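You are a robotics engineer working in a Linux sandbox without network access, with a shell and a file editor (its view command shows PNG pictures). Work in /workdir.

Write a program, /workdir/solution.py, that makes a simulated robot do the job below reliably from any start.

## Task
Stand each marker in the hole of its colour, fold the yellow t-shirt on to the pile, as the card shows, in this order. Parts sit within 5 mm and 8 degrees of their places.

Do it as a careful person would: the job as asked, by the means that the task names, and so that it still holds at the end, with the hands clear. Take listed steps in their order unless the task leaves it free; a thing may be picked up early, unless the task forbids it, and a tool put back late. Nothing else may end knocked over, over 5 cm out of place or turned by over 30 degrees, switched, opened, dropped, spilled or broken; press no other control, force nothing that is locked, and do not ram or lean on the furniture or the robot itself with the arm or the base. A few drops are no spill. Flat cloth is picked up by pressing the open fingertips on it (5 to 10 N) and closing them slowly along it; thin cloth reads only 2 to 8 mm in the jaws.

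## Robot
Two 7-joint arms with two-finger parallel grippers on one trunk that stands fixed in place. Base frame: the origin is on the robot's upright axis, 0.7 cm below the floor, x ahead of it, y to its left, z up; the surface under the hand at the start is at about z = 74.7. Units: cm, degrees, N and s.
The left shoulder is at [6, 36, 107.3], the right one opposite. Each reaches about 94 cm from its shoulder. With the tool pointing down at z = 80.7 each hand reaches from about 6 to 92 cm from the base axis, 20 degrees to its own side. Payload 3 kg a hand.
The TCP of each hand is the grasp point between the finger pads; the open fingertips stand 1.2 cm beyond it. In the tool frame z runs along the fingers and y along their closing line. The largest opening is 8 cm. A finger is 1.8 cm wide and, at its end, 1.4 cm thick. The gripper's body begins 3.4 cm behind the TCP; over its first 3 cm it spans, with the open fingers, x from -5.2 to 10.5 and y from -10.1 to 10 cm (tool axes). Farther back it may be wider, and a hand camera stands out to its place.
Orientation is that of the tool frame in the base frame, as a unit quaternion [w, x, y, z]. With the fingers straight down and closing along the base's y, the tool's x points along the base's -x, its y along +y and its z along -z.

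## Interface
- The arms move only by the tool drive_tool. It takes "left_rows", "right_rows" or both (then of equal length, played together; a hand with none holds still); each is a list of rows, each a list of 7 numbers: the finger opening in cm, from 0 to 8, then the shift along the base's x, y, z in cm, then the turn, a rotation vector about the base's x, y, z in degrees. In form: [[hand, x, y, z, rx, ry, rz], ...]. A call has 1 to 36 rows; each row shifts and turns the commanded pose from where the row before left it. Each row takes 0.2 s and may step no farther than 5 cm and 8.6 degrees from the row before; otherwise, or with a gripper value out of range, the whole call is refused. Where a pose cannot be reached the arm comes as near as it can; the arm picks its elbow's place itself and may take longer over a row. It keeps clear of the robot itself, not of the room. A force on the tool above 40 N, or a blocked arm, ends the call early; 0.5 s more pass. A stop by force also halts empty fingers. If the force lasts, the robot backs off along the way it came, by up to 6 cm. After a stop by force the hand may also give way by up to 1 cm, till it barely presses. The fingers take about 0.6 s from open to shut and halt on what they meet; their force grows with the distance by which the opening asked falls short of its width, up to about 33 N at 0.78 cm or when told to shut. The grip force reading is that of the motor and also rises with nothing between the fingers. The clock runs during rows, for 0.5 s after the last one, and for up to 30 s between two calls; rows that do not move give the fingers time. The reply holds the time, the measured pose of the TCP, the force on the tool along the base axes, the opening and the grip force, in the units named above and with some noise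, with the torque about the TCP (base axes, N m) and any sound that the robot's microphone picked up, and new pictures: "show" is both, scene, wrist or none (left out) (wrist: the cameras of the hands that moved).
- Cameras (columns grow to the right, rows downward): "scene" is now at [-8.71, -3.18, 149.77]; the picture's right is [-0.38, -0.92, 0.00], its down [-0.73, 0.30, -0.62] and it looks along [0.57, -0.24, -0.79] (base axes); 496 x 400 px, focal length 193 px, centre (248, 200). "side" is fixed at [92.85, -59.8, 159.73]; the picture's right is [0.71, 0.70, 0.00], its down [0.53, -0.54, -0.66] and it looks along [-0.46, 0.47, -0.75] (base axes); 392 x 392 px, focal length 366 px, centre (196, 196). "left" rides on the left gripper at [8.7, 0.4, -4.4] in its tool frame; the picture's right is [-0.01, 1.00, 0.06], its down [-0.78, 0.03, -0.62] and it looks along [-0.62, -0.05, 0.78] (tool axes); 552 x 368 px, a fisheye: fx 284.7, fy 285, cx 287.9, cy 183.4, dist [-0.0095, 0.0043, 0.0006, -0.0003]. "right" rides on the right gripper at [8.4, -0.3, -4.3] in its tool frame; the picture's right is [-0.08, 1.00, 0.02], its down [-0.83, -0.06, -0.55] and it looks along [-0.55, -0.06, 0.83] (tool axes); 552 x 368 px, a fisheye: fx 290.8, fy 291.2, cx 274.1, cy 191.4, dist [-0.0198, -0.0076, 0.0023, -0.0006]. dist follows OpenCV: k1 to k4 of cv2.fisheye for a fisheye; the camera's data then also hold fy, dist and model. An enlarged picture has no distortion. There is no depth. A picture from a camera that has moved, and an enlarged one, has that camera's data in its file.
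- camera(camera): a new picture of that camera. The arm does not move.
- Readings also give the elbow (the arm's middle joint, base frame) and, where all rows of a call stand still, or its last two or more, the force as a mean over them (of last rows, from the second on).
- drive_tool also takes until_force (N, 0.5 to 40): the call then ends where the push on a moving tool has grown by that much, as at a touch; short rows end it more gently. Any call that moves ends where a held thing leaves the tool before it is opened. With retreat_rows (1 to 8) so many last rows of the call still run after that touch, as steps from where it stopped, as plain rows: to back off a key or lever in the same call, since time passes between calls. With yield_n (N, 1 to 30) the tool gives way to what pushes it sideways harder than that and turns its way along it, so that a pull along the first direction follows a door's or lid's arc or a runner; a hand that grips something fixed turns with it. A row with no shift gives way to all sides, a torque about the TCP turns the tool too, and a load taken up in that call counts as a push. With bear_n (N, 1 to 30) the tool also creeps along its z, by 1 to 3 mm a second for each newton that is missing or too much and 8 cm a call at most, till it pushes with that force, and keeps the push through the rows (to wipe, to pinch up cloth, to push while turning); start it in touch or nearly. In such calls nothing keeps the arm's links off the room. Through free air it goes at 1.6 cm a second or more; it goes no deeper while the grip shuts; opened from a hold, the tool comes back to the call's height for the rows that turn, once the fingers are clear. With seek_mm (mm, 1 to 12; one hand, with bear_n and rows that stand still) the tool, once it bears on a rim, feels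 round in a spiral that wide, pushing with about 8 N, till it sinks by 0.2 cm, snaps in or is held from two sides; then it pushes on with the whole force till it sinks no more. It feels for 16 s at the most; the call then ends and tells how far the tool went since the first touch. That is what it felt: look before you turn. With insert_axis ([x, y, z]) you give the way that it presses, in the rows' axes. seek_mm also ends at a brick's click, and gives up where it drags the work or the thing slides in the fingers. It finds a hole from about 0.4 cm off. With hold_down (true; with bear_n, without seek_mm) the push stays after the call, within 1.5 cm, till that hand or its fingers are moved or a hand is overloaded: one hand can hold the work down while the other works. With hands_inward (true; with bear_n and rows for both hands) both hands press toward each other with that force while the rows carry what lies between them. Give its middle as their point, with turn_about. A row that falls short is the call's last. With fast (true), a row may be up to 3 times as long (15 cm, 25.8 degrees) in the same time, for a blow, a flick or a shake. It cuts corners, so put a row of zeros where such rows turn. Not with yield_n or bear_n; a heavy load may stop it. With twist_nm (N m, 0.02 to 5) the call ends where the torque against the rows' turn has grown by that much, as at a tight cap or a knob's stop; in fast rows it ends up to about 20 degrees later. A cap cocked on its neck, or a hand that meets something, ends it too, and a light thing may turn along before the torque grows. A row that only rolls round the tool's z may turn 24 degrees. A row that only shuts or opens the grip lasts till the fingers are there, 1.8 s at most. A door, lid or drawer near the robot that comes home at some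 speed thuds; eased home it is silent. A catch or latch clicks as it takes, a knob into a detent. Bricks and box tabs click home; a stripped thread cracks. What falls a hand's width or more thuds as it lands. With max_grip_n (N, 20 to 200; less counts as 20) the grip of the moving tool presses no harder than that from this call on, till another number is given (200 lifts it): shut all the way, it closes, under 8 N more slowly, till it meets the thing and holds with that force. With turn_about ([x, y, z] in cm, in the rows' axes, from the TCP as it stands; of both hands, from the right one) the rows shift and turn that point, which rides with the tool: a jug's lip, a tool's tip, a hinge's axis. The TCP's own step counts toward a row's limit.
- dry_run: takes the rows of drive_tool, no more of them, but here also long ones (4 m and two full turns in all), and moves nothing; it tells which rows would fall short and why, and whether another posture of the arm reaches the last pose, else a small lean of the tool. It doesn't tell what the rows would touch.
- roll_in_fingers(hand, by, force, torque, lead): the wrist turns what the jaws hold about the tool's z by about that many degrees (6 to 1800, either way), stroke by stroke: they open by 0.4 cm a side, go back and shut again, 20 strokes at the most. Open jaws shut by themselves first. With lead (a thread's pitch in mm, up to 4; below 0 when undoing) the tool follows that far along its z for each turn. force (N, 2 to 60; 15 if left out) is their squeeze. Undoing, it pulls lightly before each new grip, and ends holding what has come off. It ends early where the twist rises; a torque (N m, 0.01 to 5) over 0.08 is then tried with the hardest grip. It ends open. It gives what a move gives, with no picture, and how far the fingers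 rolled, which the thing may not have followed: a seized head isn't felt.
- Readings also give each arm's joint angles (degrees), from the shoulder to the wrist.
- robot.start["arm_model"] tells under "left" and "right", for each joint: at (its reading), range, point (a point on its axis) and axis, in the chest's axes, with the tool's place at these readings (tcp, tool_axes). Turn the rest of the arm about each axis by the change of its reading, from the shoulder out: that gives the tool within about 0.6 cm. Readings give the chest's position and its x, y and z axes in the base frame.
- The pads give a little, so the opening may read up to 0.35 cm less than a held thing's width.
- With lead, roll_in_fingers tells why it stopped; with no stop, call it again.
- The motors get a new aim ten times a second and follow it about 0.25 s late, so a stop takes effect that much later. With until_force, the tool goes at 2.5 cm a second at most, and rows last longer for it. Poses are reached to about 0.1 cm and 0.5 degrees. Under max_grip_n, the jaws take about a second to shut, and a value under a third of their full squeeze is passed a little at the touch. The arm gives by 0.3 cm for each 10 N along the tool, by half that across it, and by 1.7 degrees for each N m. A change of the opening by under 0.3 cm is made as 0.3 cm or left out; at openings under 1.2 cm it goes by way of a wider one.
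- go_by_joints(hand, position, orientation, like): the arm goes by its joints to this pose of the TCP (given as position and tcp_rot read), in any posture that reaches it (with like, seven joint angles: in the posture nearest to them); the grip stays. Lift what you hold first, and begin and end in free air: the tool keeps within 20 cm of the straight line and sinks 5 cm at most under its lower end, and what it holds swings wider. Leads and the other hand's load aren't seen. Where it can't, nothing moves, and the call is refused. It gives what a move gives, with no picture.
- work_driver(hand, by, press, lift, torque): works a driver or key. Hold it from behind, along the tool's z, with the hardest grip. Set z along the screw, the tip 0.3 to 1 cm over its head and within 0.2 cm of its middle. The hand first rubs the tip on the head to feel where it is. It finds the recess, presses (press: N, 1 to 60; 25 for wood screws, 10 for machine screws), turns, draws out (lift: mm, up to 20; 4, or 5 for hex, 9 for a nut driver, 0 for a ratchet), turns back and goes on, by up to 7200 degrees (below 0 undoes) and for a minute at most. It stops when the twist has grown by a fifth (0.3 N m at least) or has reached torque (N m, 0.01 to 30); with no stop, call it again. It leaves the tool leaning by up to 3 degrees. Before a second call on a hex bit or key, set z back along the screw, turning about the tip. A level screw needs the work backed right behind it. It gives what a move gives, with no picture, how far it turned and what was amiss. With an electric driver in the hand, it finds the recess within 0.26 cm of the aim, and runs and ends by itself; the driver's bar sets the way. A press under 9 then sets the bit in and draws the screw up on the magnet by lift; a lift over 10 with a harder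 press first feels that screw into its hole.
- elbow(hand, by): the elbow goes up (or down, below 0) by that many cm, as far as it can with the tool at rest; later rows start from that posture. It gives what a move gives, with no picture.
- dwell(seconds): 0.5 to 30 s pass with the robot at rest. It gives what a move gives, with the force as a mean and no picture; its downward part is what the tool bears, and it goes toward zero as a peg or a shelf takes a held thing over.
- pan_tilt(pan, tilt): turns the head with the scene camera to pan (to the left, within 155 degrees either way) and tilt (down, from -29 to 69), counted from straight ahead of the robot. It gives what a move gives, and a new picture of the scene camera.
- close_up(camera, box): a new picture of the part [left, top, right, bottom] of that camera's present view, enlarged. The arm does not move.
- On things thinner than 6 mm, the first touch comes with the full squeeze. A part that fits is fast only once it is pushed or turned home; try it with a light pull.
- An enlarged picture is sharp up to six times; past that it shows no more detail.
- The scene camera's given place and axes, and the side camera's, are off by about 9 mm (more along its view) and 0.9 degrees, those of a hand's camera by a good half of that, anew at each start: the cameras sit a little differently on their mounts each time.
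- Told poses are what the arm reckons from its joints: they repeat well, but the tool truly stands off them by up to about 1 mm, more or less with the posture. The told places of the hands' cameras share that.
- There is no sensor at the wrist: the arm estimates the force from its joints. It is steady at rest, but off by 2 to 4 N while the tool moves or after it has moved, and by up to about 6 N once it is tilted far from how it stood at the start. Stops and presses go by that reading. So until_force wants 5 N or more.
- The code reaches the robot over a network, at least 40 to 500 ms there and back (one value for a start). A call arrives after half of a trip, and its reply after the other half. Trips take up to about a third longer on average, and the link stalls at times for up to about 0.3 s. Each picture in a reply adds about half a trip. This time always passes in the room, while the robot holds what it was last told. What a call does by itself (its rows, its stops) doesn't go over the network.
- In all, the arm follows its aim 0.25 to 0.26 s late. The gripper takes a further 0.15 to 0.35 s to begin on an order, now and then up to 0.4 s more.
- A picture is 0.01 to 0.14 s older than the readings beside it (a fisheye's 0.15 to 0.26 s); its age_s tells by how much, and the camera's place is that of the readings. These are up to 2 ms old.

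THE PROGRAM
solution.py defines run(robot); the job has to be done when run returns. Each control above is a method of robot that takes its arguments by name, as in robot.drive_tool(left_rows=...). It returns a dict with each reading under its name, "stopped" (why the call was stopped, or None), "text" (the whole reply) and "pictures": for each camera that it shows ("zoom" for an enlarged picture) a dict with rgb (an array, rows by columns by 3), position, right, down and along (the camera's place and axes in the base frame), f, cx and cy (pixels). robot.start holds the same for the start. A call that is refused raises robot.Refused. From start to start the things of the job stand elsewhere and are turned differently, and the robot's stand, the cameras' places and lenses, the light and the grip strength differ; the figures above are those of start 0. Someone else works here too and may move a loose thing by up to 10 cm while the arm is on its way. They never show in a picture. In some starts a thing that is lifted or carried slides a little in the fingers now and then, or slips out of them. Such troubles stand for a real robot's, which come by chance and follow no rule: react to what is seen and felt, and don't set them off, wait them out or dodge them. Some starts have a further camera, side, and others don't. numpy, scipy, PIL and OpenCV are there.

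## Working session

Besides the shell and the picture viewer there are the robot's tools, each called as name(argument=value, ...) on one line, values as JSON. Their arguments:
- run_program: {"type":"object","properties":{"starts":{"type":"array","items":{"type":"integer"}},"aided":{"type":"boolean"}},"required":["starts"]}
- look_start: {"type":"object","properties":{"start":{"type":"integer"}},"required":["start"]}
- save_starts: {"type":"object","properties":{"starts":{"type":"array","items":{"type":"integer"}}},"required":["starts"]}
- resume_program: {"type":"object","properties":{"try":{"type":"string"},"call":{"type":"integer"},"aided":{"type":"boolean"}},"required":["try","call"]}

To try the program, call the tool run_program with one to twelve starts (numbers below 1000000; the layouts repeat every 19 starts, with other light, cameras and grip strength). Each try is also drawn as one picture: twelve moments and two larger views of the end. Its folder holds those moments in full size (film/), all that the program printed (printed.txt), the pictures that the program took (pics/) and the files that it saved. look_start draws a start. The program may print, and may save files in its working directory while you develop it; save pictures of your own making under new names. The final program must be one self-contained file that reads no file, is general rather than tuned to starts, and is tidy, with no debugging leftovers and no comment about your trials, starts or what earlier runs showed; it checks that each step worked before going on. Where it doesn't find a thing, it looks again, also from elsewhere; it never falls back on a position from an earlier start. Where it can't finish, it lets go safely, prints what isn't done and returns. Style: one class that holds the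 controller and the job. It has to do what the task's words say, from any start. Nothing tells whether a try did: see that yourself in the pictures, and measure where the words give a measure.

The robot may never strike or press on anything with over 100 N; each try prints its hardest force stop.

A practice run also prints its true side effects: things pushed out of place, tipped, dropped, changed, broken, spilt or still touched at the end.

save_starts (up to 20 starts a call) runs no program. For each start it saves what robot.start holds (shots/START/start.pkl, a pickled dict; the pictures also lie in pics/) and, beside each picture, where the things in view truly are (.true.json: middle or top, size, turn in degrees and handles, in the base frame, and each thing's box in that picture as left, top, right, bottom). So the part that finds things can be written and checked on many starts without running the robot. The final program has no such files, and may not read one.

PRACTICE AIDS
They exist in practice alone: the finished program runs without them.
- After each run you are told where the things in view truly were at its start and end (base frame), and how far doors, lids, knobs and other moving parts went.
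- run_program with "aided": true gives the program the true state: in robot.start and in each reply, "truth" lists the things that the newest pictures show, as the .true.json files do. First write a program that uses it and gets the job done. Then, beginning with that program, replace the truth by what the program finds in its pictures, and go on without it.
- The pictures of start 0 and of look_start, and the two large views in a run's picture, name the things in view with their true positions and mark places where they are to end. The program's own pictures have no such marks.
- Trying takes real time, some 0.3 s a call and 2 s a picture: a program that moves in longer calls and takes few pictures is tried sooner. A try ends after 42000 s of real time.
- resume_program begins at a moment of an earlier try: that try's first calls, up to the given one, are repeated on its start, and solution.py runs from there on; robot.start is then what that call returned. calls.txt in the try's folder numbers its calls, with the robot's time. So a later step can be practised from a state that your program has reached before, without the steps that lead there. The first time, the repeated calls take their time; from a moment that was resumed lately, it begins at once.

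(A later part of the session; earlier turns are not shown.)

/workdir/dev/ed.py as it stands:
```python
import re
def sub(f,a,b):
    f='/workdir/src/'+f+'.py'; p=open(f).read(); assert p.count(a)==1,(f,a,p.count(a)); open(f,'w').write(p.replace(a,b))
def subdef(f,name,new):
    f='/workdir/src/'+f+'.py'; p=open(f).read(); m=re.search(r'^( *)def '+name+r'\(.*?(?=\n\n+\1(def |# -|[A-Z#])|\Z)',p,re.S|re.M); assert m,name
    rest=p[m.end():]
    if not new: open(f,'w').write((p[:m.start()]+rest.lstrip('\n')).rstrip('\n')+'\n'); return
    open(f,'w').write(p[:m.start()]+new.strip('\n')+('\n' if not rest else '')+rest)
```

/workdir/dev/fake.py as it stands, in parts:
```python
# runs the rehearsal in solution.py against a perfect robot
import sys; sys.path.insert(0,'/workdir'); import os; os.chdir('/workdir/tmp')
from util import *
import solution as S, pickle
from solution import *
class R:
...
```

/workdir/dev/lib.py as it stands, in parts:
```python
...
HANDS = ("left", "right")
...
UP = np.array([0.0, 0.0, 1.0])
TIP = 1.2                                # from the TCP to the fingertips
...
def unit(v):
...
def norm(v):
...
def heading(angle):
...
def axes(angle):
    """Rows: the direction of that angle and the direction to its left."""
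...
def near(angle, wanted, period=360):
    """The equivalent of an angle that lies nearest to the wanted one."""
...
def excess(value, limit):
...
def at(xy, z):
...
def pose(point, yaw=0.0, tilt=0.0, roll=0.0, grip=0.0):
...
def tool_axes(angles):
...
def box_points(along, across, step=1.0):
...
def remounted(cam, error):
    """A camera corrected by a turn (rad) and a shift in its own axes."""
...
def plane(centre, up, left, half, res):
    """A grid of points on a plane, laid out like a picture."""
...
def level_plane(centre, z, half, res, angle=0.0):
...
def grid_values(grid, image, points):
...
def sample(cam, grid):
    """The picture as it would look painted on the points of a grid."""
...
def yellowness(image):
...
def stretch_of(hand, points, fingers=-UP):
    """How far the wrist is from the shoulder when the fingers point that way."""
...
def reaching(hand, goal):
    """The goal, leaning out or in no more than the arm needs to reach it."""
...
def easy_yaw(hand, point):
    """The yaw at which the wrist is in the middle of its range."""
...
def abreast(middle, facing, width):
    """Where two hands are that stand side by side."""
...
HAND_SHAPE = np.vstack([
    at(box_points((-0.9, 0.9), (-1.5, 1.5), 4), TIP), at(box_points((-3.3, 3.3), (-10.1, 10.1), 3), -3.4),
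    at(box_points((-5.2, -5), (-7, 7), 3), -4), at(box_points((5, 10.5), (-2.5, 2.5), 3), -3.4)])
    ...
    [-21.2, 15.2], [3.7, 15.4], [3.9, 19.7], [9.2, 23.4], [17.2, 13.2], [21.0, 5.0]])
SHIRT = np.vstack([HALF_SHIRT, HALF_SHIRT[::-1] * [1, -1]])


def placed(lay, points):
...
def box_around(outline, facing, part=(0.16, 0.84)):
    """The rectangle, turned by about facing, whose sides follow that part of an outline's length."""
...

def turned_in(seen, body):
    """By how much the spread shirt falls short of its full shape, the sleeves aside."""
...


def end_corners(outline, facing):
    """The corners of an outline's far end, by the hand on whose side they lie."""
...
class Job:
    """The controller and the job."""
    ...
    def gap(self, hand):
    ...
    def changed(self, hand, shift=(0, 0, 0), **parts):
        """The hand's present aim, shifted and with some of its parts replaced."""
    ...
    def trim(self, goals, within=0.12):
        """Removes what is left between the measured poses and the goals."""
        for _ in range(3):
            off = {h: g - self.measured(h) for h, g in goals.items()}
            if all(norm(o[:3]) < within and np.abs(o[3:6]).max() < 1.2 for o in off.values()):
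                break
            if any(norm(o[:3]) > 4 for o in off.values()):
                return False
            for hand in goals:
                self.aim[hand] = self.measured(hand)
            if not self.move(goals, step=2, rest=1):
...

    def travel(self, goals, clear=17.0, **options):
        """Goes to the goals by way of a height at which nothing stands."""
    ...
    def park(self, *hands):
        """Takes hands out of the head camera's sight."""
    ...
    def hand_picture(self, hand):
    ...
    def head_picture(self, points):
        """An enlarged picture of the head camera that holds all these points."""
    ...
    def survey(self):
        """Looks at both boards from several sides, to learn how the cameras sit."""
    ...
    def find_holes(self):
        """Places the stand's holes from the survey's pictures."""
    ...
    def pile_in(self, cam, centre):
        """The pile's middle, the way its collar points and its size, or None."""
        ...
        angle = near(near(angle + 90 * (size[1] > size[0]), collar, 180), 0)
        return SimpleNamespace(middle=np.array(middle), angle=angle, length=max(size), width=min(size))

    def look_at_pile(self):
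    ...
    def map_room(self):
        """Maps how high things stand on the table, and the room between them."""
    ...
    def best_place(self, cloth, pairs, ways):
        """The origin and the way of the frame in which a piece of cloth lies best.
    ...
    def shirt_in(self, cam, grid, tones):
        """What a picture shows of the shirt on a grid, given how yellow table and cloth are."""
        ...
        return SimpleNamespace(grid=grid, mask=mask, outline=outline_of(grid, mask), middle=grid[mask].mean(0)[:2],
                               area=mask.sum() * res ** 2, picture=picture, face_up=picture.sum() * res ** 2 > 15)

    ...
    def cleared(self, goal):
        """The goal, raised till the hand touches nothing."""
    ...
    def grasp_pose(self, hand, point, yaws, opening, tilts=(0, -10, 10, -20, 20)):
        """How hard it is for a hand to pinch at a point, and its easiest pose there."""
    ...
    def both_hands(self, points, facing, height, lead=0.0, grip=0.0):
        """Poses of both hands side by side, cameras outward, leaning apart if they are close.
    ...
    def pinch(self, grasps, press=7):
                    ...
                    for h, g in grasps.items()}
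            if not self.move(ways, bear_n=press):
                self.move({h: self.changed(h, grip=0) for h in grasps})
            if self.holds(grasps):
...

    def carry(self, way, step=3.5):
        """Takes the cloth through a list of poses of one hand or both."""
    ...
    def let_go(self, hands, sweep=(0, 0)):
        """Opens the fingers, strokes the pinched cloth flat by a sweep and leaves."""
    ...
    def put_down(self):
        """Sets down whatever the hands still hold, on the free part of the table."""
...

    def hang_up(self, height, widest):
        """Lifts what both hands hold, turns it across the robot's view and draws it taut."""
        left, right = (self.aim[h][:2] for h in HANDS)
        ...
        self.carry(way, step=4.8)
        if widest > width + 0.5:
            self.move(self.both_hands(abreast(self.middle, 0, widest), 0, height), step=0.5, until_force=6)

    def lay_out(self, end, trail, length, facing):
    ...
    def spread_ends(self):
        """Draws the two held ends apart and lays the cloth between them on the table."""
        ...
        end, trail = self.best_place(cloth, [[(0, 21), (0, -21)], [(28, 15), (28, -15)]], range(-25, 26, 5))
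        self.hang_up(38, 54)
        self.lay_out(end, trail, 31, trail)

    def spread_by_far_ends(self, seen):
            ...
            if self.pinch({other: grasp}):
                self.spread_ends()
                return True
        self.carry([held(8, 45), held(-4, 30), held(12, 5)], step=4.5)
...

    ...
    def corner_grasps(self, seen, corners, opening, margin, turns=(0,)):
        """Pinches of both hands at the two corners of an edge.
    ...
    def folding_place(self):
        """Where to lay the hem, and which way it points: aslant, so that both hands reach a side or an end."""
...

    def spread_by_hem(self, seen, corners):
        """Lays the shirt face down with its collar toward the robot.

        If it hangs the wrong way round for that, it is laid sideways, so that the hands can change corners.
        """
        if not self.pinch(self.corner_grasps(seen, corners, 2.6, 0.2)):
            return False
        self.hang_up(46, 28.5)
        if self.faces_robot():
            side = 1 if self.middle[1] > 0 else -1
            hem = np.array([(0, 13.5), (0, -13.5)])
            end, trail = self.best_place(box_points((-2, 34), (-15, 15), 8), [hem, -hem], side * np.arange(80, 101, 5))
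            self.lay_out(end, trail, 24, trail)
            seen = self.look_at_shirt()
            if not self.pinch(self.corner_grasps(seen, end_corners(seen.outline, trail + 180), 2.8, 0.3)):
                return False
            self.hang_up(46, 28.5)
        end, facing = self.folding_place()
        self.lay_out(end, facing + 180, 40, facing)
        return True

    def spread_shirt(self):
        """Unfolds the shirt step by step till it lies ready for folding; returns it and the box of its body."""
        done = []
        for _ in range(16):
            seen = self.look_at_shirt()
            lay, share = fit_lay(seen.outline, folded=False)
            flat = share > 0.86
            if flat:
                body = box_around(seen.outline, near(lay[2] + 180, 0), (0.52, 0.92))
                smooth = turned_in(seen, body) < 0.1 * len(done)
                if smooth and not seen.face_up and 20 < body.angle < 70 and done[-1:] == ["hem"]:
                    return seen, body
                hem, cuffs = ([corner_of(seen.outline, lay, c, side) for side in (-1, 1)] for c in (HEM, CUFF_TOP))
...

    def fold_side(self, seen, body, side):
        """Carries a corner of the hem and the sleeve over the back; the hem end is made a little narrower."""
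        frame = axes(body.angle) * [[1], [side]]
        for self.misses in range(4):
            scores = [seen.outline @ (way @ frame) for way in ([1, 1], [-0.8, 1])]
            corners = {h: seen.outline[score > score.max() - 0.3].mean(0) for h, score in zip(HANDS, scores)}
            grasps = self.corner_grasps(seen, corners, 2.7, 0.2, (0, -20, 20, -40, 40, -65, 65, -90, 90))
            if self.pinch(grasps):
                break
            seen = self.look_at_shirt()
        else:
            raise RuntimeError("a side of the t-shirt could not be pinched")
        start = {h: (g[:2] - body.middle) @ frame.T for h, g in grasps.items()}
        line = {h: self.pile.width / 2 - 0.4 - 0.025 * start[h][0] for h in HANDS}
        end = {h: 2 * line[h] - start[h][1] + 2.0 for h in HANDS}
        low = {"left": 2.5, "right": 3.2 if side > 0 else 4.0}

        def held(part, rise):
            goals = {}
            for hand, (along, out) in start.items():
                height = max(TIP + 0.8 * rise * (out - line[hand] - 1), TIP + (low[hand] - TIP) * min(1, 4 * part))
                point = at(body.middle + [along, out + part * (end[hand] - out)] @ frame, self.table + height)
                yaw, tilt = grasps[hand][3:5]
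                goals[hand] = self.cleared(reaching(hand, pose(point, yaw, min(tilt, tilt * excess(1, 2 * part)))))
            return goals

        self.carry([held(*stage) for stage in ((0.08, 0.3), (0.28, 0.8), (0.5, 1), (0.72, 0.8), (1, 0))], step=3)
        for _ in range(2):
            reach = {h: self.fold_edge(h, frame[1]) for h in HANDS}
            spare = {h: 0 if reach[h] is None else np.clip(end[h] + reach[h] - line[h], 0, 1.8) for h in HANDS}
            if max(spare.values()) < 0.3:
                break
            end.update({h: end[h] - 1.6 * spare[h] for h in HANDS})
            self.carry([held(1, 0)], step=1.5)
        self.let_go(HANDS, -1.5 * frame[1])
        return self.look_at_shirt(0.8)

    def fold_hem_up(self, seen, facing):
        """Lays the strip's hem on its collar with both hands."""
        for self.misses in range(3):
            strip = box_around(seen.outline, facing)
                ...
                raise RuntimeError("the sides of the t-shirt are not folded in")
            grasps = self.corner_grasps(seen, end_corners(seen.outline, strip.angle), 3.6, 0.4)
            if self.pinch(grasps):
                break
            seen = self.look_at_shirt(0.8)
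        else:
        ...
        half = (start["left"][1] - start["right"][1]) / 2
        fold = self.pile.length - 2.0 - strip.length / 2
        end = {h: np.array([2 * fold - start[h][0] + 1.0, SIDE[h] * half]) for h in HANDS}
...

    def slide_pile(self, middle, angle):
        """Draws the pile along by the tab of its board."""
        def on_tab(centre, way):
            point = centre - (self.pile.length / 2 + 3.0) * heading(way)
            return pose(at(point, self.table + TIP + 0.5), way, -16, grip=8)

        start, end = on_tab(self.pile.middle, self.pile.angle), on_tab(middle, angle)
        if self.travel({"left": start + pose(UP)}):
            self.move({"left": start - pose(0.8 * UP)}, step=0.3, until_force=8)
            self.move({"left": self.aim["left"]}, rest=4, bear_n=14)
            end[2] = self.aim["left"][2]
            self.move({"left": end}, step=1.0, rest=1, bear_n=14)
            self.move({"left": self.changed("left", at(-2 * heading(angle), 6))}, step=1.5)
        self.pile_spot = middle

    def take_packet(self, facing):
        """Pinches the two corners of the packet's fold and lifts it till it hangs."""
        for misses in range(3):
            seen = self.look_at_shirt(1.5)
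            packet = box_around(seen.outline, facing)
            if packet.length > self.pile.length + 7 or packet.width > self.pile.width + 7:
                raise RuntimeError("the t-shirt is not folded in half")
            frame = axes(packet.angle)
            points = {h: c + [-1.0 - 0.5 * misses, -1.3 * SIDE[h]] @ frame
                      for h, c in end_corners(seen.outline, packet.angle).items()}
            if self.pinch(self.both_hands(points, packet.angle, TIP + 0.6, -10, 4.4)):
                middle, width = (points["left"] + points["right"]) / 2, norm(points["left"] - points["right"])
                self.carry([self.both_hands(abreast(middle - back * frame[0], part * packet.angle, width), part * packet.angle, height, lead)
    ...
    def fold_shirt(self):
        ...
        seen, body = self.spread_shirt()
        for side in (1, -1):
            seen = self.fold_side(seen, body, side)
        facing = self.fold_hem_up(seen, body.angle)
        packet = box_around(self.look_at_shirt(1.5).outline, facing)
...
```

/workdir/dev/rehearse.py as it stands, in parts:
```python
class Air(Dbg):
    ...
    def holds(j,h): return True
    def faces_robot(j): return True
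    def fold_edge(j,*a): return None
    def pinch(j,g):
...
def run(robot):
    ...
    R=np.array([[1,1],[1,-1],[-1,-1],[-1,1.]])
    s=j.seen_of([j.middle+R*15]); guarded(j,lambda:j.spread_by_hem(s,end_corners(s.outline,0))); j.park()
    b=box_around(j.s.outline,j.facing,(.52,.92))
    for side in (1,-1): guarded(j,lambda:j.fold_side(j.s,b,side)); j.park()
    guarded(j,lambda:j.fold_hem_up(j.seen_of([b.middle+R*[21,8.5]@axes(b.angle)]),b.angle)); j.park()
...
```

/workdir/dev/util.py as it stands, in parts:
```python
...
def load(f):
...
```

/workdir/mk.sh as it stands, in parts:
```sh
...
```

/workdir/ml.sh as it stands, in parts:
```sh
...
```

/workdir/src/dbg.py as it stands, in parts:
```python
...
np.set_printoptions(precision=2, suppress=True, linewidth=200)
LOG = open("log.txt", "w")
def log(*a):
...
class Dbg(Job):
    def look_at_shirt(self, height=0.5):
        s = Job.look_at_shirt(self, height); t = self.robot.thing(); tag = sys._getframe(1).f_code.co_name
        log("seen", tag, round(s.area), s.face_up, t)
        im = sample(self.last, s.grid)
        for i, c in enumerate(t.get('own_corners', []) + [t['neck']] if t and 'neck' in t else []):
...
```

View /workdir/tmp/a.png

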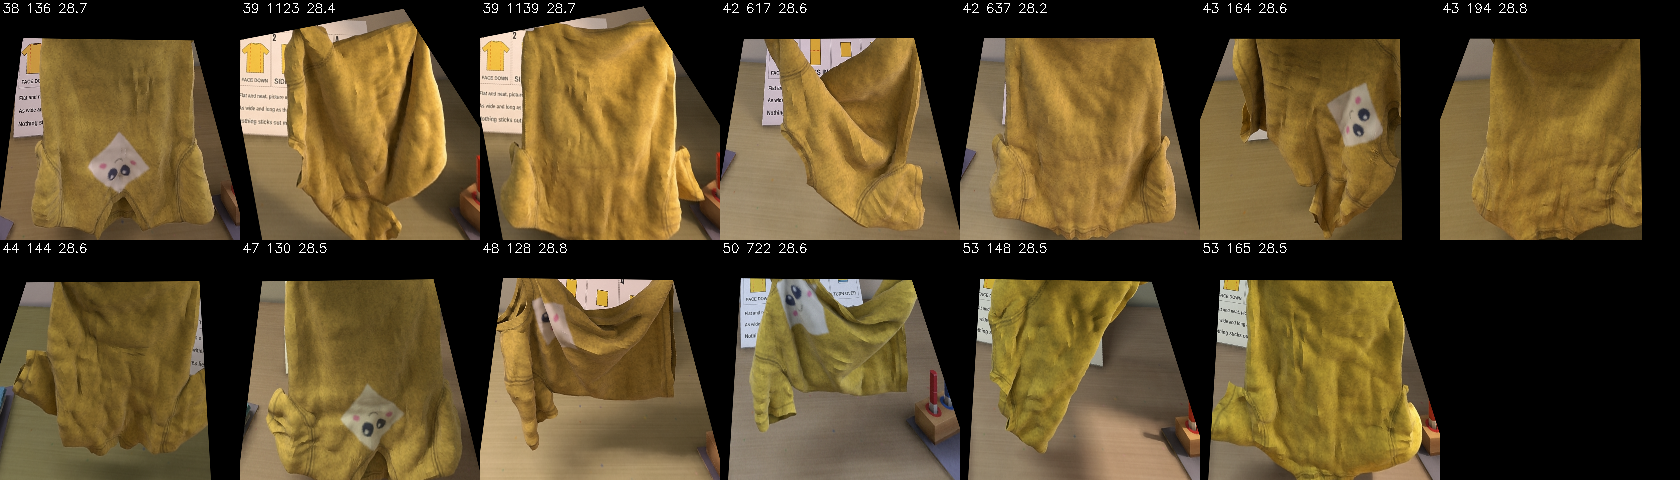

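```bash
cd /workdir/dev && cp -r ../src ../src_025 && cat > /tmp/e.py <<'EOF'
from ed import *
sub('p1','''def turned_in(seen, body):''','''def collar_offset(outline, body):
    """How far the collar lies to the left of the body's middle line."""
    along, across = ((outline - body.middle) @ axes(body.angle).T).T

    def misfit(middle):
        part = (along < 8 - body.length / 2) & (np.abs(across - middle) < 9)
        rest = along[part] - np.interp(np.abs(across[part] - middle), *COLLAR_EDGE)
        return np.std(rest - np.polyval(np.polyfit(across[part], rest, 1), across[part]))

    return min(np.arange(-5, 5.05, 0.1), key=misfit)


def turned_in(seen, body):''')
sub('p1','''SHIRT = np.vstack([HALF_SHIRT, HALF_SHIRT[::-1] * [1, -1]])
''','''SHIRT = np.vstack([HALF_SHIRT, HALF_SHIRT[::-1] * [1, -1]])
COLLAR_EDGE = [0, 2.5, 4.9, 9], [0.2, -0.1, -1.1, 1.4]   # out from the neck, and toward the hem
''')
sub('p4','''area=mask.sum() * res ** 2, picture=picture, face_up''','''area=mask.sum() * res ** 2, yellow=parts[0], picture=picture, face_up''')
subdef('p4','faces_robot','''
    def look_at_hanging(self):
        """The cloth that hangs from both hands: how far it sags, and whether it hangs by its hem."""
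        left, right = (self.aim[h][:3] for h in HANDS)
        grid = plane((left + right) / 2 - (22 + TIP) * UP, UP, unit(left - right), (22, 20), 0.2)
        seen = self.shirt_in(self.head_picture(grid[::18, ::18]), grid, self.tones)
        if seen is None or not self.holds(HANDS):
            raise RuntimeError("the t-shirt does not hang from the hands")
        seen.sag = 0.2 * np.percentile(seen.yellow[:, 75:125].argmax(0), 65)
        seen.by_hem = seen.sag < 5 and seen.mask[40:170, 40:160].mean() > 0.96
        return seen
''')
sub('p4','''            if not self.move(ways, bear_n=press):
''','''            if not self.move(ways, bear_n=press) or max(self.gap(h) for h in grasps) > 1.2:
''')
sub('p4','''    def hang_up(self, height, widest):
        """Lifts what both hands hold, turns it across the robot's view and draws it taut."""''','''    def hang_up(self, height):
        """Lifts what both hands hold and turns it across the robot's view."""''')
sub('p4','''        if widest > width + 0.5:
            self.move(self.both_hands(abreast(self.middle, 0, widest), 0, height), step=0.5, until_force=6)
''','''
    def span(self):
        return norm(self.aim["left"][:2] - self.aim["right"][:2])

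    def draw_apart(self, width):
        self.move(self.both_hands(abreast(self.middle, 0, width), 0, self.aim["left"][2] - self.table), step=0.5, until_force=6)
        if self.now["stopped"]:
            self.move(self.both_hands(abreast(self.middle, 0, self.span() - 1.5), 0, self.aim["left"][2] - self.table))
''')
sub('p4','''        self.hang_up(38, 54)
''','''        for _ in range(3):
            sag = self.look_at_hanging().sag
            if sag < 4.5 or self.span() > 52:
                break
            self.draw_apart(min(np.hypot(self.span(), 1.75 * sag), 53))
''')
sub('p4','''                self.spread_ends()
                return True''','''                self.hang_up(42)
                self.spread_ends()
                return True''')
sub('p4','''            return False
        self.spread_ends()''','''            return False
        self.hang_up(42)
        self.spread_ends()''')
subdef('p4','spread_by_hem','''
    def spread_by_hem(self, seen, corners):
        """Lays the shirt face down with its collar toward the robot.

        If it hangs the wrong way round for that, it is laid sideways, so that the hands can change corners.
        """
        for _ in range(2):
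            if not self.pinch(self.corner_grasps(seen, corners, 2.7, 0.2)):
                return False
            self.hang_up(46)
            if self.span() < 28:
                self.draw_apart(28.3)
            hanging = self.look_at_hanging()
            if not hanging.by_hem:
                self.spread_ends()
                return True
            if not hanging.face_up:
                break
            side = 1 if self.middle[1] > 0 else -1
            hem = np.array([(0, 13.5), (0, -13.5)])
            end, trail = self.best_place(box_points((-2, 34), (-15, 15), 8), [hem, -hem], side * np.arange(80, 101, 5))
            self.lay_out(end, trail, 24, trail)
            seen = self.look_at_shirt()
            corners = end_corners(seen.outline, trail + 180)
        else:
            return True
        if V.dip:
            self.carry([self.both_hands(abreast(self.middle + [ahead, 0], 0, self.span()), 0, height)
                        for ahead, height in ((9, 44), (4, 39), (-14, 20), (-14, 20), (4, 39), (4, 46))], step=4)
        end, facing = self.folding_place()
        self.lay_out(end, facing + 180, 40, facing)
        return True
''')
subdef('p5','fold_edge','')
subdef('p5','fold_side','''
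    def fold_side(self, seen, body, side):
        """Carries a corner of the hem and the sleeve over the back; the hem end is made a little narrower."""
        frame = axes(body.angle) * [[1], [side]]
        turns = np.array([0, -20, 20, -40, 40, -65, 65, -90, 90])
        for self.misses in range(4):
            scores = [seen.outline @ (way @ frame) for way in ([1, 1], [-0.5, 1])]
            corners = {h: seen.outline[score > score.max() - 0.3].mean(0) for h, score in zip(HANDS, scores)}
            grasps = self.corner_grasps(seen, corners, 2.7, 0.2 - V.cuff, turns)
            local = (seen.outline - body.middle) @ frame.T
            hem = np.median(local[(local[:, 0] > 10) & (local[:, 1] > 6) & (local[:, 1] < 13), 0]) - 2.6
            point = body.middle + [hem, local[np.abs(local[:, 0] - hem) < 0.9, 1].max() - V.inset - 0.4 * self.misses] @ frame
            grasps["left"] = self.grasp_pose("left", point, body.angle - 180 + turns, 3.0 + 0.4 * self.misses, (0, -10, 12, -20, 24))[1]
            if self.pinch(grasps):
                break
            seen = self.look_at_shirt()
        else:
            raise RuntimeError("a side of the t-shirt could not be pinched")
        start = {h: (g[:2] - body.middle) @ frame.T for h, g in grasps.items()}
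        line = {"left": self.pile.width / 2 - 1.7, "right": self.pile.width / 2 - 0.3 + 0.7 * side * body.collar}
        end = {h: 2 * line[h] - start[h][1] + 1.5 for h in HANDS}
        rise = {h: start[h][1] - line[h] + {"left": 3.5, "right": 1.0}[h] for h in HANDS}

        def held(outs, heights, lean=0):
            goals = {}
            for hand, grasp in grasps.items():
                turn = (Rotation.from_rotvec(side * lean * at(frame[0], 0), degrees=True)
                        * Rotation.from_euler("ZYX", [grasp[3], grasp[4] * (heights[hand] < 1.8), 0], degrees=True))
                yaw, tilt, roll = turn.as_euler("ZYX", degrees=True)
                point = at(body.middle + [start[hand][0], outs[hand]] @ frame, self.table + TIP + heights[hand])
                goals[hand] = self.cleared(reaching(hand, pose(point, near(yaw, grasp[3]), tilt, roll)))
            return goals

        self.carry([held({h: start[h][1] - 0.3 for h in HANDS}, dict.fromkeys(HANDS, 1.5)),
                    held({h: start[h][1] - rise[h] + 0.5 for h in HANDS}, rise),
                    held(end, {"left": 2.6, "right": 3.0 if side > 0 else 3.6}, V.lean)], step=2.5)
        self.snap()
        self.let_go(HANDS, -V.comb * frame[1])
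        return self.look_at_shirt(0.8)
''')
sub('p5','''            grasps = self.corner_grasps(seen, end_corners(seen.outline, strip.angle), 3.6, 0.4)
            if self.pinch(grasps):''','''            grasps = self.corner_grasps(seen, end_corners(seen.outline, strip.angle), 3.6, 0.4)
            if V.scoop:
                grasps = {h: g + pose(at(1.5 * heading(strip.angle), 0), grip=1.0) for h, g in grasps.items()}
            if self.pinch(grasps):''')
sub('p5','''fold = self.pile.length - 2.0 - strip''','''fold = self.pile.length - 1.0 - strip''')
sub('p5','''        for side in (1, -1):
            seen = self.fold_side(seen, body, side)
''','''        body.collar = collar_offset(seen.outline, body)
        for side in (1, -1):
            seen = self.fold_side(seen, body, side)
        if V.press:
            strip = box_around(seen.outline, body.angle); frame = axes(strip.angle); local = (seen.outline - strip.middle) @ frame.T
            for along in (strip.length / 2 - 3.5, strip.length / 2 - 9):
                row = local[np.abs(local[:, 0] - along) < 2, 1]; c, w = (row.max() + row.min()) / 2, max(np.ptp(row) - 1.8, 12.5)
                pts = abreast(strip.middle + [along, c] @ frame, strip.angle, w)
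                self.travel(self.both_hands(pts, strip.angle, TIP + 0.6, 0, 1.6), clear=7)
                self.move({h: self.aim[h] for h in HANDS}, rest=6, bear_n=12)
            self.park(); seen = self.look_at_shirt(0.8)
''')
subdef('dbg','faces_robot','''
    def look_at_hanging(self):
        r = Job.look_at_hanging(self); log("hanging", r.face_up, r.by_hem, round(r.sag, 1), round(r.mask[40:170, 40:160].mean(), 3), round(self.span(), 1))
        im = sample(self.last, r.grid); cv2.circle(im, (100, int(r.sag * 5)), 3, (255, 0, 0), -1); save(f'v{self.robot.n:03d}_hang', im); return r
''')
subdef('dbg','fold_edge','''
    def snap(self, hands=HANDS):
        save(f"s{self.robot.n:03d}", np.vstack([cv2.resize(self.hand_picture(h)["rgb"], (380, 253), interpolation=cv2.INTER_AREA) for h in hands]))
''')
sub('dbg','''        s = Job.look_at_shirt(self, height); t = self.robot.thing(); tag = sys._getframe(1).f_code.co_name
''','''        s = Job.look_at_shirt(self, height); t = self.robot.thing(); tag = sys._getframe(1).f_code.co_name
        if tag == "spread_shirt" and time.time() - self.robot.t0 > V.cap + 500 * (s.area > 1150): raise ValueError("time cap")
''')
sub('dbg','''LOG = open''','''import os
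START = int(os.getcwd().split("start")[-1]) if "start" in os.getcwd() else 0
V = SimpleNamespace(cap=1e9)
LOG = open''')
EOF
python3 - < /tmp/e.py && cat > cloth.py <<'EOF'
def run(robot):
    k = START - 57
    V.__dict__.update(cap=1300, dip=k % 2, lean=(0, 30)[k // 2 % 2], inset=(0.7, 0.7, 2.2)[k % 3], cuff=(1.2, 0, 0)[k % 3], comb=3, press=k % 4 in (1, 2), scoop=k // 4 != 1)
    log(V)
    j = Dbg(Spy(robot)); j.survey(); j.find_holes()
    guarded(j, j.fold_shirt); j.put_down(); j.top()
EOF
cd ..; ./mk.sh < dev/cloth.py; cat dev/fake.py dev/rehearse.py; ./ml.sh runs/025_start43 226 250 q
```

```text
# runs the rehearsal in solution.py against a perfect robot
import sys; sys.path.insert(0,'/workdir'); import os; os.chdir('/workdir/tmp')
from util import *
import solution as S, pickle
from solution import *
class R:
    class Refused(Exception): pass
    def __init__(s,n): s.start=pickle.load(open(f'/workdir/shots/{n}/start.pkl','rb')); s.now={k:v for k,v in s.start.items() if k!='pictures'}; s.now['stopped']=None; s.now['text']=''
    def drive_tool(s,**k):
        for h in HANDS:
            rows=k.get(h+'_rows'); assert rows is None or 0<len(rows)<=36
            for r in rows or []:
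                assert norm(r[1:4])<=5 and norm(r[4:])<=8.6,r
                s.now[h+'_position']=(np.array(s.now[h+'_position'])+r[1:4]).round(2).tolist(); q=s.now[h+'_tcp_rot']
                q=(Rotation.from_rotvec(r[4:],degrees=True)*Rotation.from_quat(q[1:]+q[:1])).as_quat().tolist(); s.now[h+'_tcp_rot']=q[3:]+q[:3]
        return dict(s.now)
    def go_by_joints(s,hand,position,orientation,like): s.now[hand+'_position']=position; s.now[hand+'_tcp_rot']=orientation; return dict(s.now)
for n in sys.argv[1:]:
    d=job_of(f'/workdir/runs/021_start{n}').__dict__; d.pop('aim')
    S.Job.survey=lambda j:j.__dict__.update(d); S.Job.find_holes=S.Job.look_at_pile=lambda j:0
    S.run(R(n)); print('ok',n)
class Air(Dbg):
    lift = 8
    def seen_of(j,polys):
        g=level_plane(j.middle,j.table,(38,38),.2); m=np.zeros(g.shape[:2],np.uint8)
        for p in polys: cv2.fillPoly(m,[grid_pixels(g,p).round().astype(np.int32)],1)
        m=m>0; j.s=SimpleNamespace(grid=g,mask=m,outline=outline_of(g,m),middle=g[m].mean(0)[:2],area=m.sum()*.04,face_up=False); return j.s
    def look_at_shirt(j,*a): return j.s
    def holds(j,h): return True
    def faces_robot(j): return True
    def fold_edge(j,*a): return None
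    def pinch(j,g):
        j.travel(g); log('pinch',g); j.move({h:j.changed(h,grip=0) for h in g}); return True
    def lay_out(j,end,trail,length,facing):
        log('lay',end,trail); j.seen_of(flaps(np.array([*(end+19.2*heading(trail)),trail,1,0,99.]))); j.facing=facing
        guarded(j,lambda:Job.lay_out(j,end,trail,length,facing)); j.park()
    def move(j,ways,*a,**k):
        if hasattr(j,'s'):
            ways={h:np.atleast_2d(np.array(w)) for h,w in ways.items()}
            for w in ways.values(): w[:,2]=np.maximum(w[:,2],j.table+9.5)
        return Job.move(j,ways,*a,**k)
def run(robot):
    j=Air(Spy(robot)); j.survey(); j.find_holes(); j.look_at_pile(); j.park()
    R=np.array([[1,1],[1,-1],[-1,-1],[-1,1.]])
    s=j.seen_of([j.middle+R*15]); guarded(j,lambda:j.spread_by_hem(s,end_corners(s.outline,0))); j.park()
    b=box_around(j.s.outline,j.facing,(.52,.92))
    for side in (1,-1): guarded(j,lambda:j.fold_side(j.s,b,side)); j.park()
    guarded(j,lambda:j.fold_hem_up(j.seen_of([b.middle+R*[21,8.5]@axes(b.angle)]),b.angle)); j.park()
    s=j.seen_of([b.middle+(R*[11,9]-[12,0])@axes(b.angle)])
    pl=j.handy_pile_place(box_around(s.outline,b.angle)); log('shift',pl-j.pile.middle); j.pile.middle=pl
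    guarded(j,lambda:j.lay_on_pile(j.take_packet(b.angle))); j.park()
#227 travel<from_above<look_at_pile l[54.22,54.44,105.37] gap8.0 q[42,25,-68,104,10,91,-32] 
#229 travel<slide_pile<fold_shirt l[37.0,46.73,75.8] gap8.0 q[148,-27,-158,168,29,-33,-7] 
#230 slide_pile<fold_shirt<guarded l[36.98,46.75,75.2] gap8.0 q[152,-28,-163,168,24,-33,-3] 
#231 slide_pile<fold_shirt<guarded l[36.91,46.7,74.87] gap8.0 q[152,-28,-163,168,24,-33,-3] 
#232 slide_pile<fold_shirt<guarded l[36.93,46.69,74.85] gap7.97 q[151,-28,-163,168,24,-33,-3] 
#233 slide_pile<fold_shirt<guarded l[36.88,46.49,74.82] gap7.97 q[151,-29,-163,168,24,-33,-3] 
#234 slide_pile<fold_shirt<guarded l[36.88,46.42,74.83] gap8.0 q[151,-29,-162,168,23,-33,-3] STOP  1  passed its limit at 40 N (the readings are from after the stop); the commanded pose is n
#235 travel<from_above<look_at_pile l[45.86,36.11,105.62] gap8.0 q[110,20,-115,127,13,90,-14] 
#237 travel<from_above<look_at_pile l[53.84,54.23,105.56] gap8.0 q[106,-22,-116,104,-23,95,-3] 
#239 travel<park<fold_shirt l[29.96,48.05,120.02] gap8.0 q[113,60,-157,143,20,95,-53] 
#240 go_by_joints unwind<park<fold_shirt l[30.03,47.93,120.04] gap8.0 q[-25,-53,-1,144,0,90,-26] 
#242 travel<pinch<pinch l[38.02,11.82,75.23] gap4.3 q[14,24,24,150,47,5,-76] r[45.7,-2.21,75.21] gap4.3 q[22,34,16,125,4,30,-84] 
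#243 pinch<pinch<take_packet l[38.03,11.77,75.34] gap0.78 q[13,25,26,150,48,4,-77] r[45.67,-2.16,75.25] gap0.82 q[21,34,16,125,5,30,-85] 
#244 carry<take_packet<fold_shirt l[33.76,9.74,103.97] gap0.72 q[33,-32,8,156,13,49,-45] r[37.27,-6.09,103.84] gap0.75 q[17,-22,23,146,22,52,-76] 
#245 carry<lay_on_pile<fold_shirt l[51.03,57.61,103.8] gap0.72 q[8,-12,-35,137,2,44,-88] r[57.97,41.55,103.56] gap0.72 q[49,72,21,30,-22,29,-61] 
#246 carry<lay_on_pile<fold_shirt l[51.56,58.86,103.79] gap0.72 q[8,-10,-36,136,4,44,-90] r[57.81,41.7,103.59] gap0.72 q[51,74,20,26,-20,31,-62] 
#247 carry<lay_on_pile<fold_shirt l[51.91,59.74,103.84] gap0.72 q[8,-9,-37,134,5,44,-91] r[57.76,41.79,103.6] gap0.72 q[53,73,10,28,-8,29,-65] 
#248 carry<lay_on_pile<fold_shirt l[52.21,60.41,103.83] gap0.72 q[8,-8,-37,133,6,44,-93] r[57.72,41.96,103.55] gap0.7 q[54,74,9,27,-6,29,-66] 
#249 carry<lay_on_pile<fold_shirt l[52.35,60.82,103.83] gap0.72 q[8,-7,-38,133,7,44,-93] r[57.57,42.02,103.55] gap0.7 q[54,73,9,28,-7,28,-65] 
#250 put_down<run<<module> l[52.43,60.84,123.22] gap0.72 q[6,-15,-33,111,0,72,-85] r[57.49,41.87,121.23] gap0.7 q[55,67,6,25,-1,16,-68] 
```

```bash
cd /workdir/dev && cat t6.py; grep -h -A12 '"shirt board"' ../shots/5/*scene*.true.json ../shots/5/pics/*scene*.true.json 2>/dev/null | tr -d ' \n' | cut -c1-1500
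```

```text
from util import *; from lib import *; import lib
np.set_printoptions(precision=1,suppress=True,linewidth=200)
ims=[];L=[]
R=np.array([[1,1],[1,-1],[-1,-1],[-1,1.]])
def seen_of(j,polys):
    g=level_plane(j.middle,j.table,(38,38),.2); m=np.zeros(g.shape[:2],np.uint8)
    for p in polys: cv2.fillPoly(m,[grid_pixels(g,p).round().astype(np.int32)],1)
    m=m>0; return SimpleNamespace(grid=g,mask=m,outline=outline_of(g,m),middle=g[m].mean(0)[:2],area=m.sum()*.04,face_up=False)
for r in sorted(glob.glob('../runs/021*')):
    j=job_of(r); g=j.map_grid; im=sample(remounted(j.head,j.mount['scene']),g); im[...,0]=np.maximum(im[...,0],np.clip(j.heights*40,0,255)); j.misses=0
    e,f=j.folding_place(); lay=np.array([*(e-19.2*heading(f)),f+180,1,0,99]); draw_lay(im,g,lay,(0,0,255)); print(r[-7:],e,f,end=' ')
    def pinch(gr):
        for h,p in gr.items():
            print(f"{h[0]}[y{p[3]:.0f} t{p[4]:.0f} dz{p[2]-j.table-TIP:.1f} s{stretch_of(h,p[:3],tool_axes(p[3:6])[:,2]):.0f}]",end='')
            for q in grid_pixels(g,p[:3]+HAND_SHAPE@tool_axes(p[3:6]).T).round().astype(int): im[q[1]%im.shape[0],q[0]]=(0,255,0) if h=='left' else (0,255,255)
        print(' ',end=''); raise StopIteration
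    j.pinch=pinch
    def T(f):
        try: f()
        except StopIteration: pass
    s=seen_of(j,[placed(lay,np.clip(SHIRT,-21,[21,float(sys.argv[1])]).clip([-22,-float(sys.argv[1])]))]); b=box_around(s.outline,f,(.52,.92))
    for side in (1,-1): T(lambda:j.fold_side(s,b,side))
    T(lambda:j.fold_hem_up(seen_of(j,[b.middle+R*[21,8.5]@axes(b.angle)]),b.angle))
    s=seen_of(j,[b.middle+(R*[11,9]-[12,0])@axes(b.angle)]); print('pile',j.handy_pile_place(box_around(s.outline,b.angle))-j.pile.middle)
    ims.append(im[:,:270]); L.append(r[-7:])
sheet(ims,6,labels=L)
```

```bash
cd /workdir/dev && ls ../shots/5 ../shots/5/pics; python3 - <<'EOF'
import json,glob
for s in range(19):
    out={}
    for f in glob.glob(f'../shots/{s}/**/*.true.json',recursive=True):
        d=json.load(open(f)); d=d if isinstance(d,list) else next(v for v in d.values() if isinstance(v,list))
        for t in d: out[t['name']]=t
    t=out.get('shirt board') or out.get('folded t-shirt'); print(s,{k:v for k,v in t.items() if k not in('box','corners')} if t else None)
EOF
```

```text
../shots/5:
pics
start.pkl

../shots/5/pics:
000_left.json
000_left.png
000_left.true.json
000_right.json
000_right.png
000_right.true.json
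000_scene.json
000_scene.png
000_scene.true.json
000_side.json
000_side.png
000_side.true.json
0 None
1 {'name': 'shirt board', 'centre': [46.5, 18.1, 74.0], 'size': [20.4, 26.9, 0.6], 'yaw': -61.0, 'tilt': 0, 'foot_top_z': [73.7, 74.3]}
2 None
3 {'name': 'shirt board', 'centre': [57.6, 29.3, 73.7], 'size': [22.4, 27.8, 0.6], 'yaw': -109.0, 'tilt': 0, 'foot_top_z': [73.4, 74.0]}
4 None
5 None
6 None
7 None
8 None
9 {'name': 'shirt board', 'centre': [64.1, 28.8, 73.5], 'size': [19.8, 25.0, 0.6], 'yaw': -105.0, 'tilt': 0, 'foot_top_z': [73.2, 73.8]}
10 None
11 {'name': 'shirt board', 'centre': [56.9, 19.5, 74.8], 'size': [22.3, 28.5, 0.6], 'yaw': -111.0, 'tilt': 0, 'foot_top_z': [74.5, 75.2]}
12 {'name': 'shirt board', 'centre': [58.1, 21.1, 74.1], 'size': [22.1, 26.7, 0.6], 'yaw': -78.0, 'tilt': 0, 'foot_top_z': [73.8, 74.4]}
13 None
14 None
15 {'name': 'shirt board', 'centre': [56.2, 18.9, 73.4], 'size': [21.6, 27.3, 0.6], 'yaw': -87.0, 'tilt': 0, 'foot_top_z': [73.1, 73.7]}
16 None
17 None
18 None
```

```bash
cd /workdir/dev && ls ../runs/024_start16/pics | tail -4; cat > t14.py <<'EOF'
from util import *; from lib import *; import re,pickle
ims=[];L=[];done=set()
for r in sorted(glob.glob('/workdir/runs/02[1-5]_*'))[::-1]:
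    s=int(r.split('start')[1])
    if s%19 not in (5,6,7,10,13,16,17,18) or s in done: continue
    n=0
    for l in open(r+'/log.txt'):
        if l[0]=='#': n=int(l.split()[0][1:])
        if l.startswith('pile '):
            v=[float(x) for x in re.findall(r'-?[0-9]+\.[0-9]*',l)]
            z=[float(re.findall(r'r\[[^]]*, ([0-9.]*)\]',k)[0]) for k in open(r+'/log.txt') if 'drive_tool feel_table' in k][-1]-1.2
            cam=load(pics(r)[n]); g=level_plane(v[:2],z+.6,(24,20),.16,v[2]); ims.append(sample(cam,g)); L.append(f'{s} ({v[0]:.0f},{v[1]:.0f}) {v[2]:.0f}'); done.add(s); break
sheet(ims,6,labels=L)
EOF
python3 t14.py
```

```text
031_zoom.json
031_zoom.png
033_left.json
033_left.png
```

View /workdir/tmp/a.png

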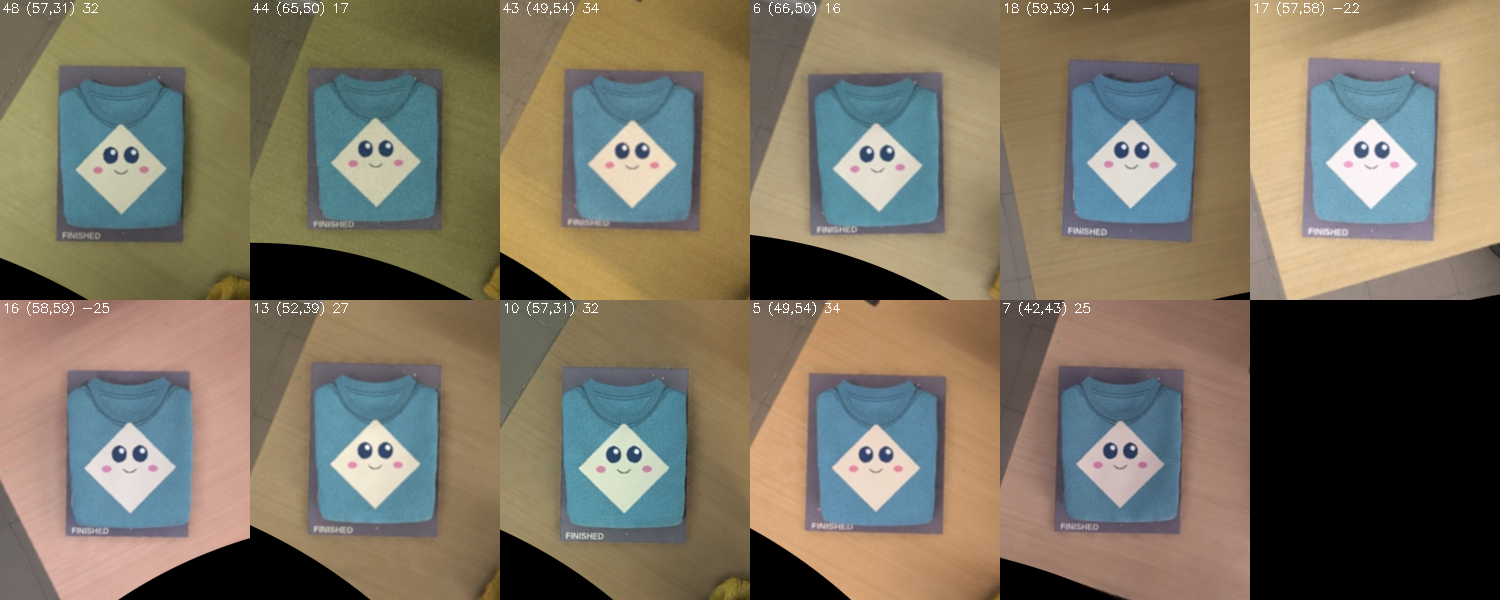

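```bash
cd /workdir/dev && cat > /tmp/e.py <<'EOF'
from ed import *
sub('p4','''        return SimpleNamespace(middle=np.array(middle), angle=angle, length=max(size), width=min(size))
''','''        rims = {}
        for end in (-1, 1):
            strip = level_plane(middle + 14 * end * heading(angle), self.table + 0.6, (3.2, 6), 0.1, angle + 90 - 90 * end)
            yellow = np.median(yellowness(sample(cam, strip))[0], axis=1)
            rims[end] = np.clip(17.2 - 0.1 * (yellow < np.median(yellow[:12]) - 0.17).argmax(), 12.2, 15)
        return SimpleNamespace(middle=np.array(middle), angle=angle, length=max(size), width=min(size), rims=rims)
''')
subdef('p5','slide_pile','''
    def slide_pile(self, middle, angle):
        """Draws the pile along with two fingertips on the rim of its board, at the handier end."""
        options = []
        for end, rim in self.pile.rims.items():
            for turn, tilt in ((0, -18), (0, -30), (180, 34)):
                poses = [pose(at(centre + end * (rim - 0.3) * heading(way), self.table + TIP + 0.7),
                              way + 90 + 90 * end + turn, tilt, grip=8)
                         for centre, way in ((self.pile.middle, self.pile.angle), (middle, angle))]
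                cost = abs(tilt) / 10
                for goal in poses:
                    easy, tool = easy_yaw("left", goal), tool_axes(goal[3:6])
                    goal[3] = near(goal[3], easy)
                    stretch = stretch_of("left", goal[:3], tool[:, 2])
                    cost += (excess(31, stretch) + excess(stretch, 66) + excess(abs(goal[3] - easy), 120) / 4
                             + 20 * grid_values(self.map_grid, self.tall, goal[:3] + HAND_SHAPE @ tool.T).max())
                options.append((cost, poses))
        start, goal = min(options, key=lambda option: option[0])[1]
        if self.travel({"left": start + pose(UP)}):
            self.move({"left": start - pose(0.8 * UP)}, step=0.3, until_force=8)
            self.move({"left": self.aim["left"]}, rest=4, bear_n=12)
            goal[2] = self.aim["left"][2]
            self.move({"left": goal}, step=1.0, rest=1, bear_n=12)
            self.pile_spot = self.pile.middle + (self.aim["left"] - start)[:2]
            away = unit(self.aim["left"][:2] - self.pile_spot)
            self.move({"left": [self.changed("left", 0.8 * UP), self.changed("left", at(2 * away, 7))]}, step=1.5)
''')
EOF
python3 - < /tmp/e.py; cd ..; ./mk.sh < dev/cloth.py; cd dev; cat > t15.py <<'EOF'
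from util import *; from lib import *; import re
np.set_printoptions(precision=1,suppress=True,linewidth=200)
for r in sorted(glob.glob('/workdir/runs/024_*')):
    s=int(r.split('start')[1]); n=0
    try: j=offline(r); j.find_holes()
    except Exception as e: print(s,e); continue
    for l in open(r+'/log.txt'):
        if l[0]=='#': n=int(l.split()[0][1:])
        if l.startswith('pile '): break
    j.table=[float(re.findall(r'r\[[^]]*, ([0-9.]*)\]',k)[0]) for k in open(r+'/log.txt') if 'drive_tool feel_table' in k][-1]-1.2
    j.pile=j.pile_in(remounted(load(pics(r)[n]),j.mount['left']),j.pile_spot); j.pile_spot=j.pile.middle; j.map_room()
    e,f=j.folding_place(); pk=SimpleNamespace(middle=e-31*heading(f),angle=f,length=22,width=18)
    pl=j.handy_pile_place(pk); print(s,j.pile.middle,round(j.pile.angle),np.array(list(j.pile.rims.values())),'hem',e,f,'shift',pl-j.pile.middle,end=' ')
    def tr(g): g=g['left']; print(g,round(stretch_of('left',g[:3],tool_axes(g[3:6])[:,2])),round(g[3]-easy_yaw('left',g)),end=''); return False
    j.travel=tr
    if norm(pl-j.pile.middle)>1: j.slide_pile(pl,j.pile.angle)
    print()
EOF
python3 t15.py
```

```text
10 [56.9 30.9] 32 [14.2 13.9] hem [57.6 11.1] 55 shift [-4.6 -4.8] [  68.5   38.1   76.3 -148.4  -18.     0.     8. ] 60 -105
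12 [58.2 21. ] 13 [13.3 13.1] hem [68.8 -1.2] 35 shift [0. 0.] 
13 [51.6 38.5] 27 [13.9 13.8] hem [61.4 11.3] 40 shift [-4.6 -5.8] [  63.7   44.6   76.2 -153.4  -18.     0.     8. ] 57 -117
14 [39.9 35.2] -7 [14.4 14.1] hem [62.2 10.6] 35 shift [0. 0.] 
15 [56.4 18.7] 5 [13.8 13.5] hem [66.2  0. ] 55 shift [0. 0.] 
16 [57.7 59.1] -25 [13.1 13. ] hem [66.4 18.2] 30 shift [ -9.4 -10.6] [ 69.2  53.7  77.1 -24.9  34.    0.    8. ] 68 4
17 [57.2 57.8] -22 [14.4 14.1] hem [68.8 15.9] 30 shift [ -2.6 -15.5] [ 44.1  63.   76.2 -21.8 -18.    0.    8. ] 37 -12
18 [58.7 39.3] -14 [14.4 14.1] hem [63.1 12.4] 35 shift [-2.6 -1.9] [ 45.1  42.8  76.8 -14.4 -18.    0.    8. ] 28 21
6 [65.6 50.2] 17 [12.8 12.7] hem [70.  13.8] 30 shift [-12.3 -21.3] [ 53.7  46.5  77.2  17.4 -18.    0.    8. ] 36 50
9 [64.2 28.5] -14 [12.5 12.4] hem [64.3  5.9] 55 shift [0. 0.] 
```

```bash
cd /workdir && python3 - <<'EOF'
p=open('dev/rehearse.py').read()
p=p.replace("    def faces_robot(j): return True\n    def fold_edge(j,*a): return None\n","    def look_at_hanging(j):\n        j.k=getattr(j,'k',0)+1; return SimpleNamespace(face_up=j.k==1,by_hem=j.k<3,sag=9 if j.k<5 else 2)\n    def snap(j,*a): pass\n")
p=p.replace("    for side in (1,-1): guarded","    b.collar=0\n    for side in (1,-1): guarded")
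p=p.replace("def run(robot):\n","def run(robot):\n    V.__dict__.update(dip=1,lean=30,inset=.7,cuff=0,comb=3,press=1,scoop=1)\n")
p+="    j.pile.rims={-1:13,1:13}; guarded(j,lambda:j.slide_pile(pl-3,j.pile.angle)); guarded(j,lambda:j.spread_by_hem(s,end_corners(s.outline,0)))\n"
open('dev/rehearse.py','w').write(p)
EOF
./mk.sh < dev/rehearse.py; python3 dev/fake.py 1 16; ./mk.sh < dev/cloth.py
```

```text
ok 1
ok 16
```

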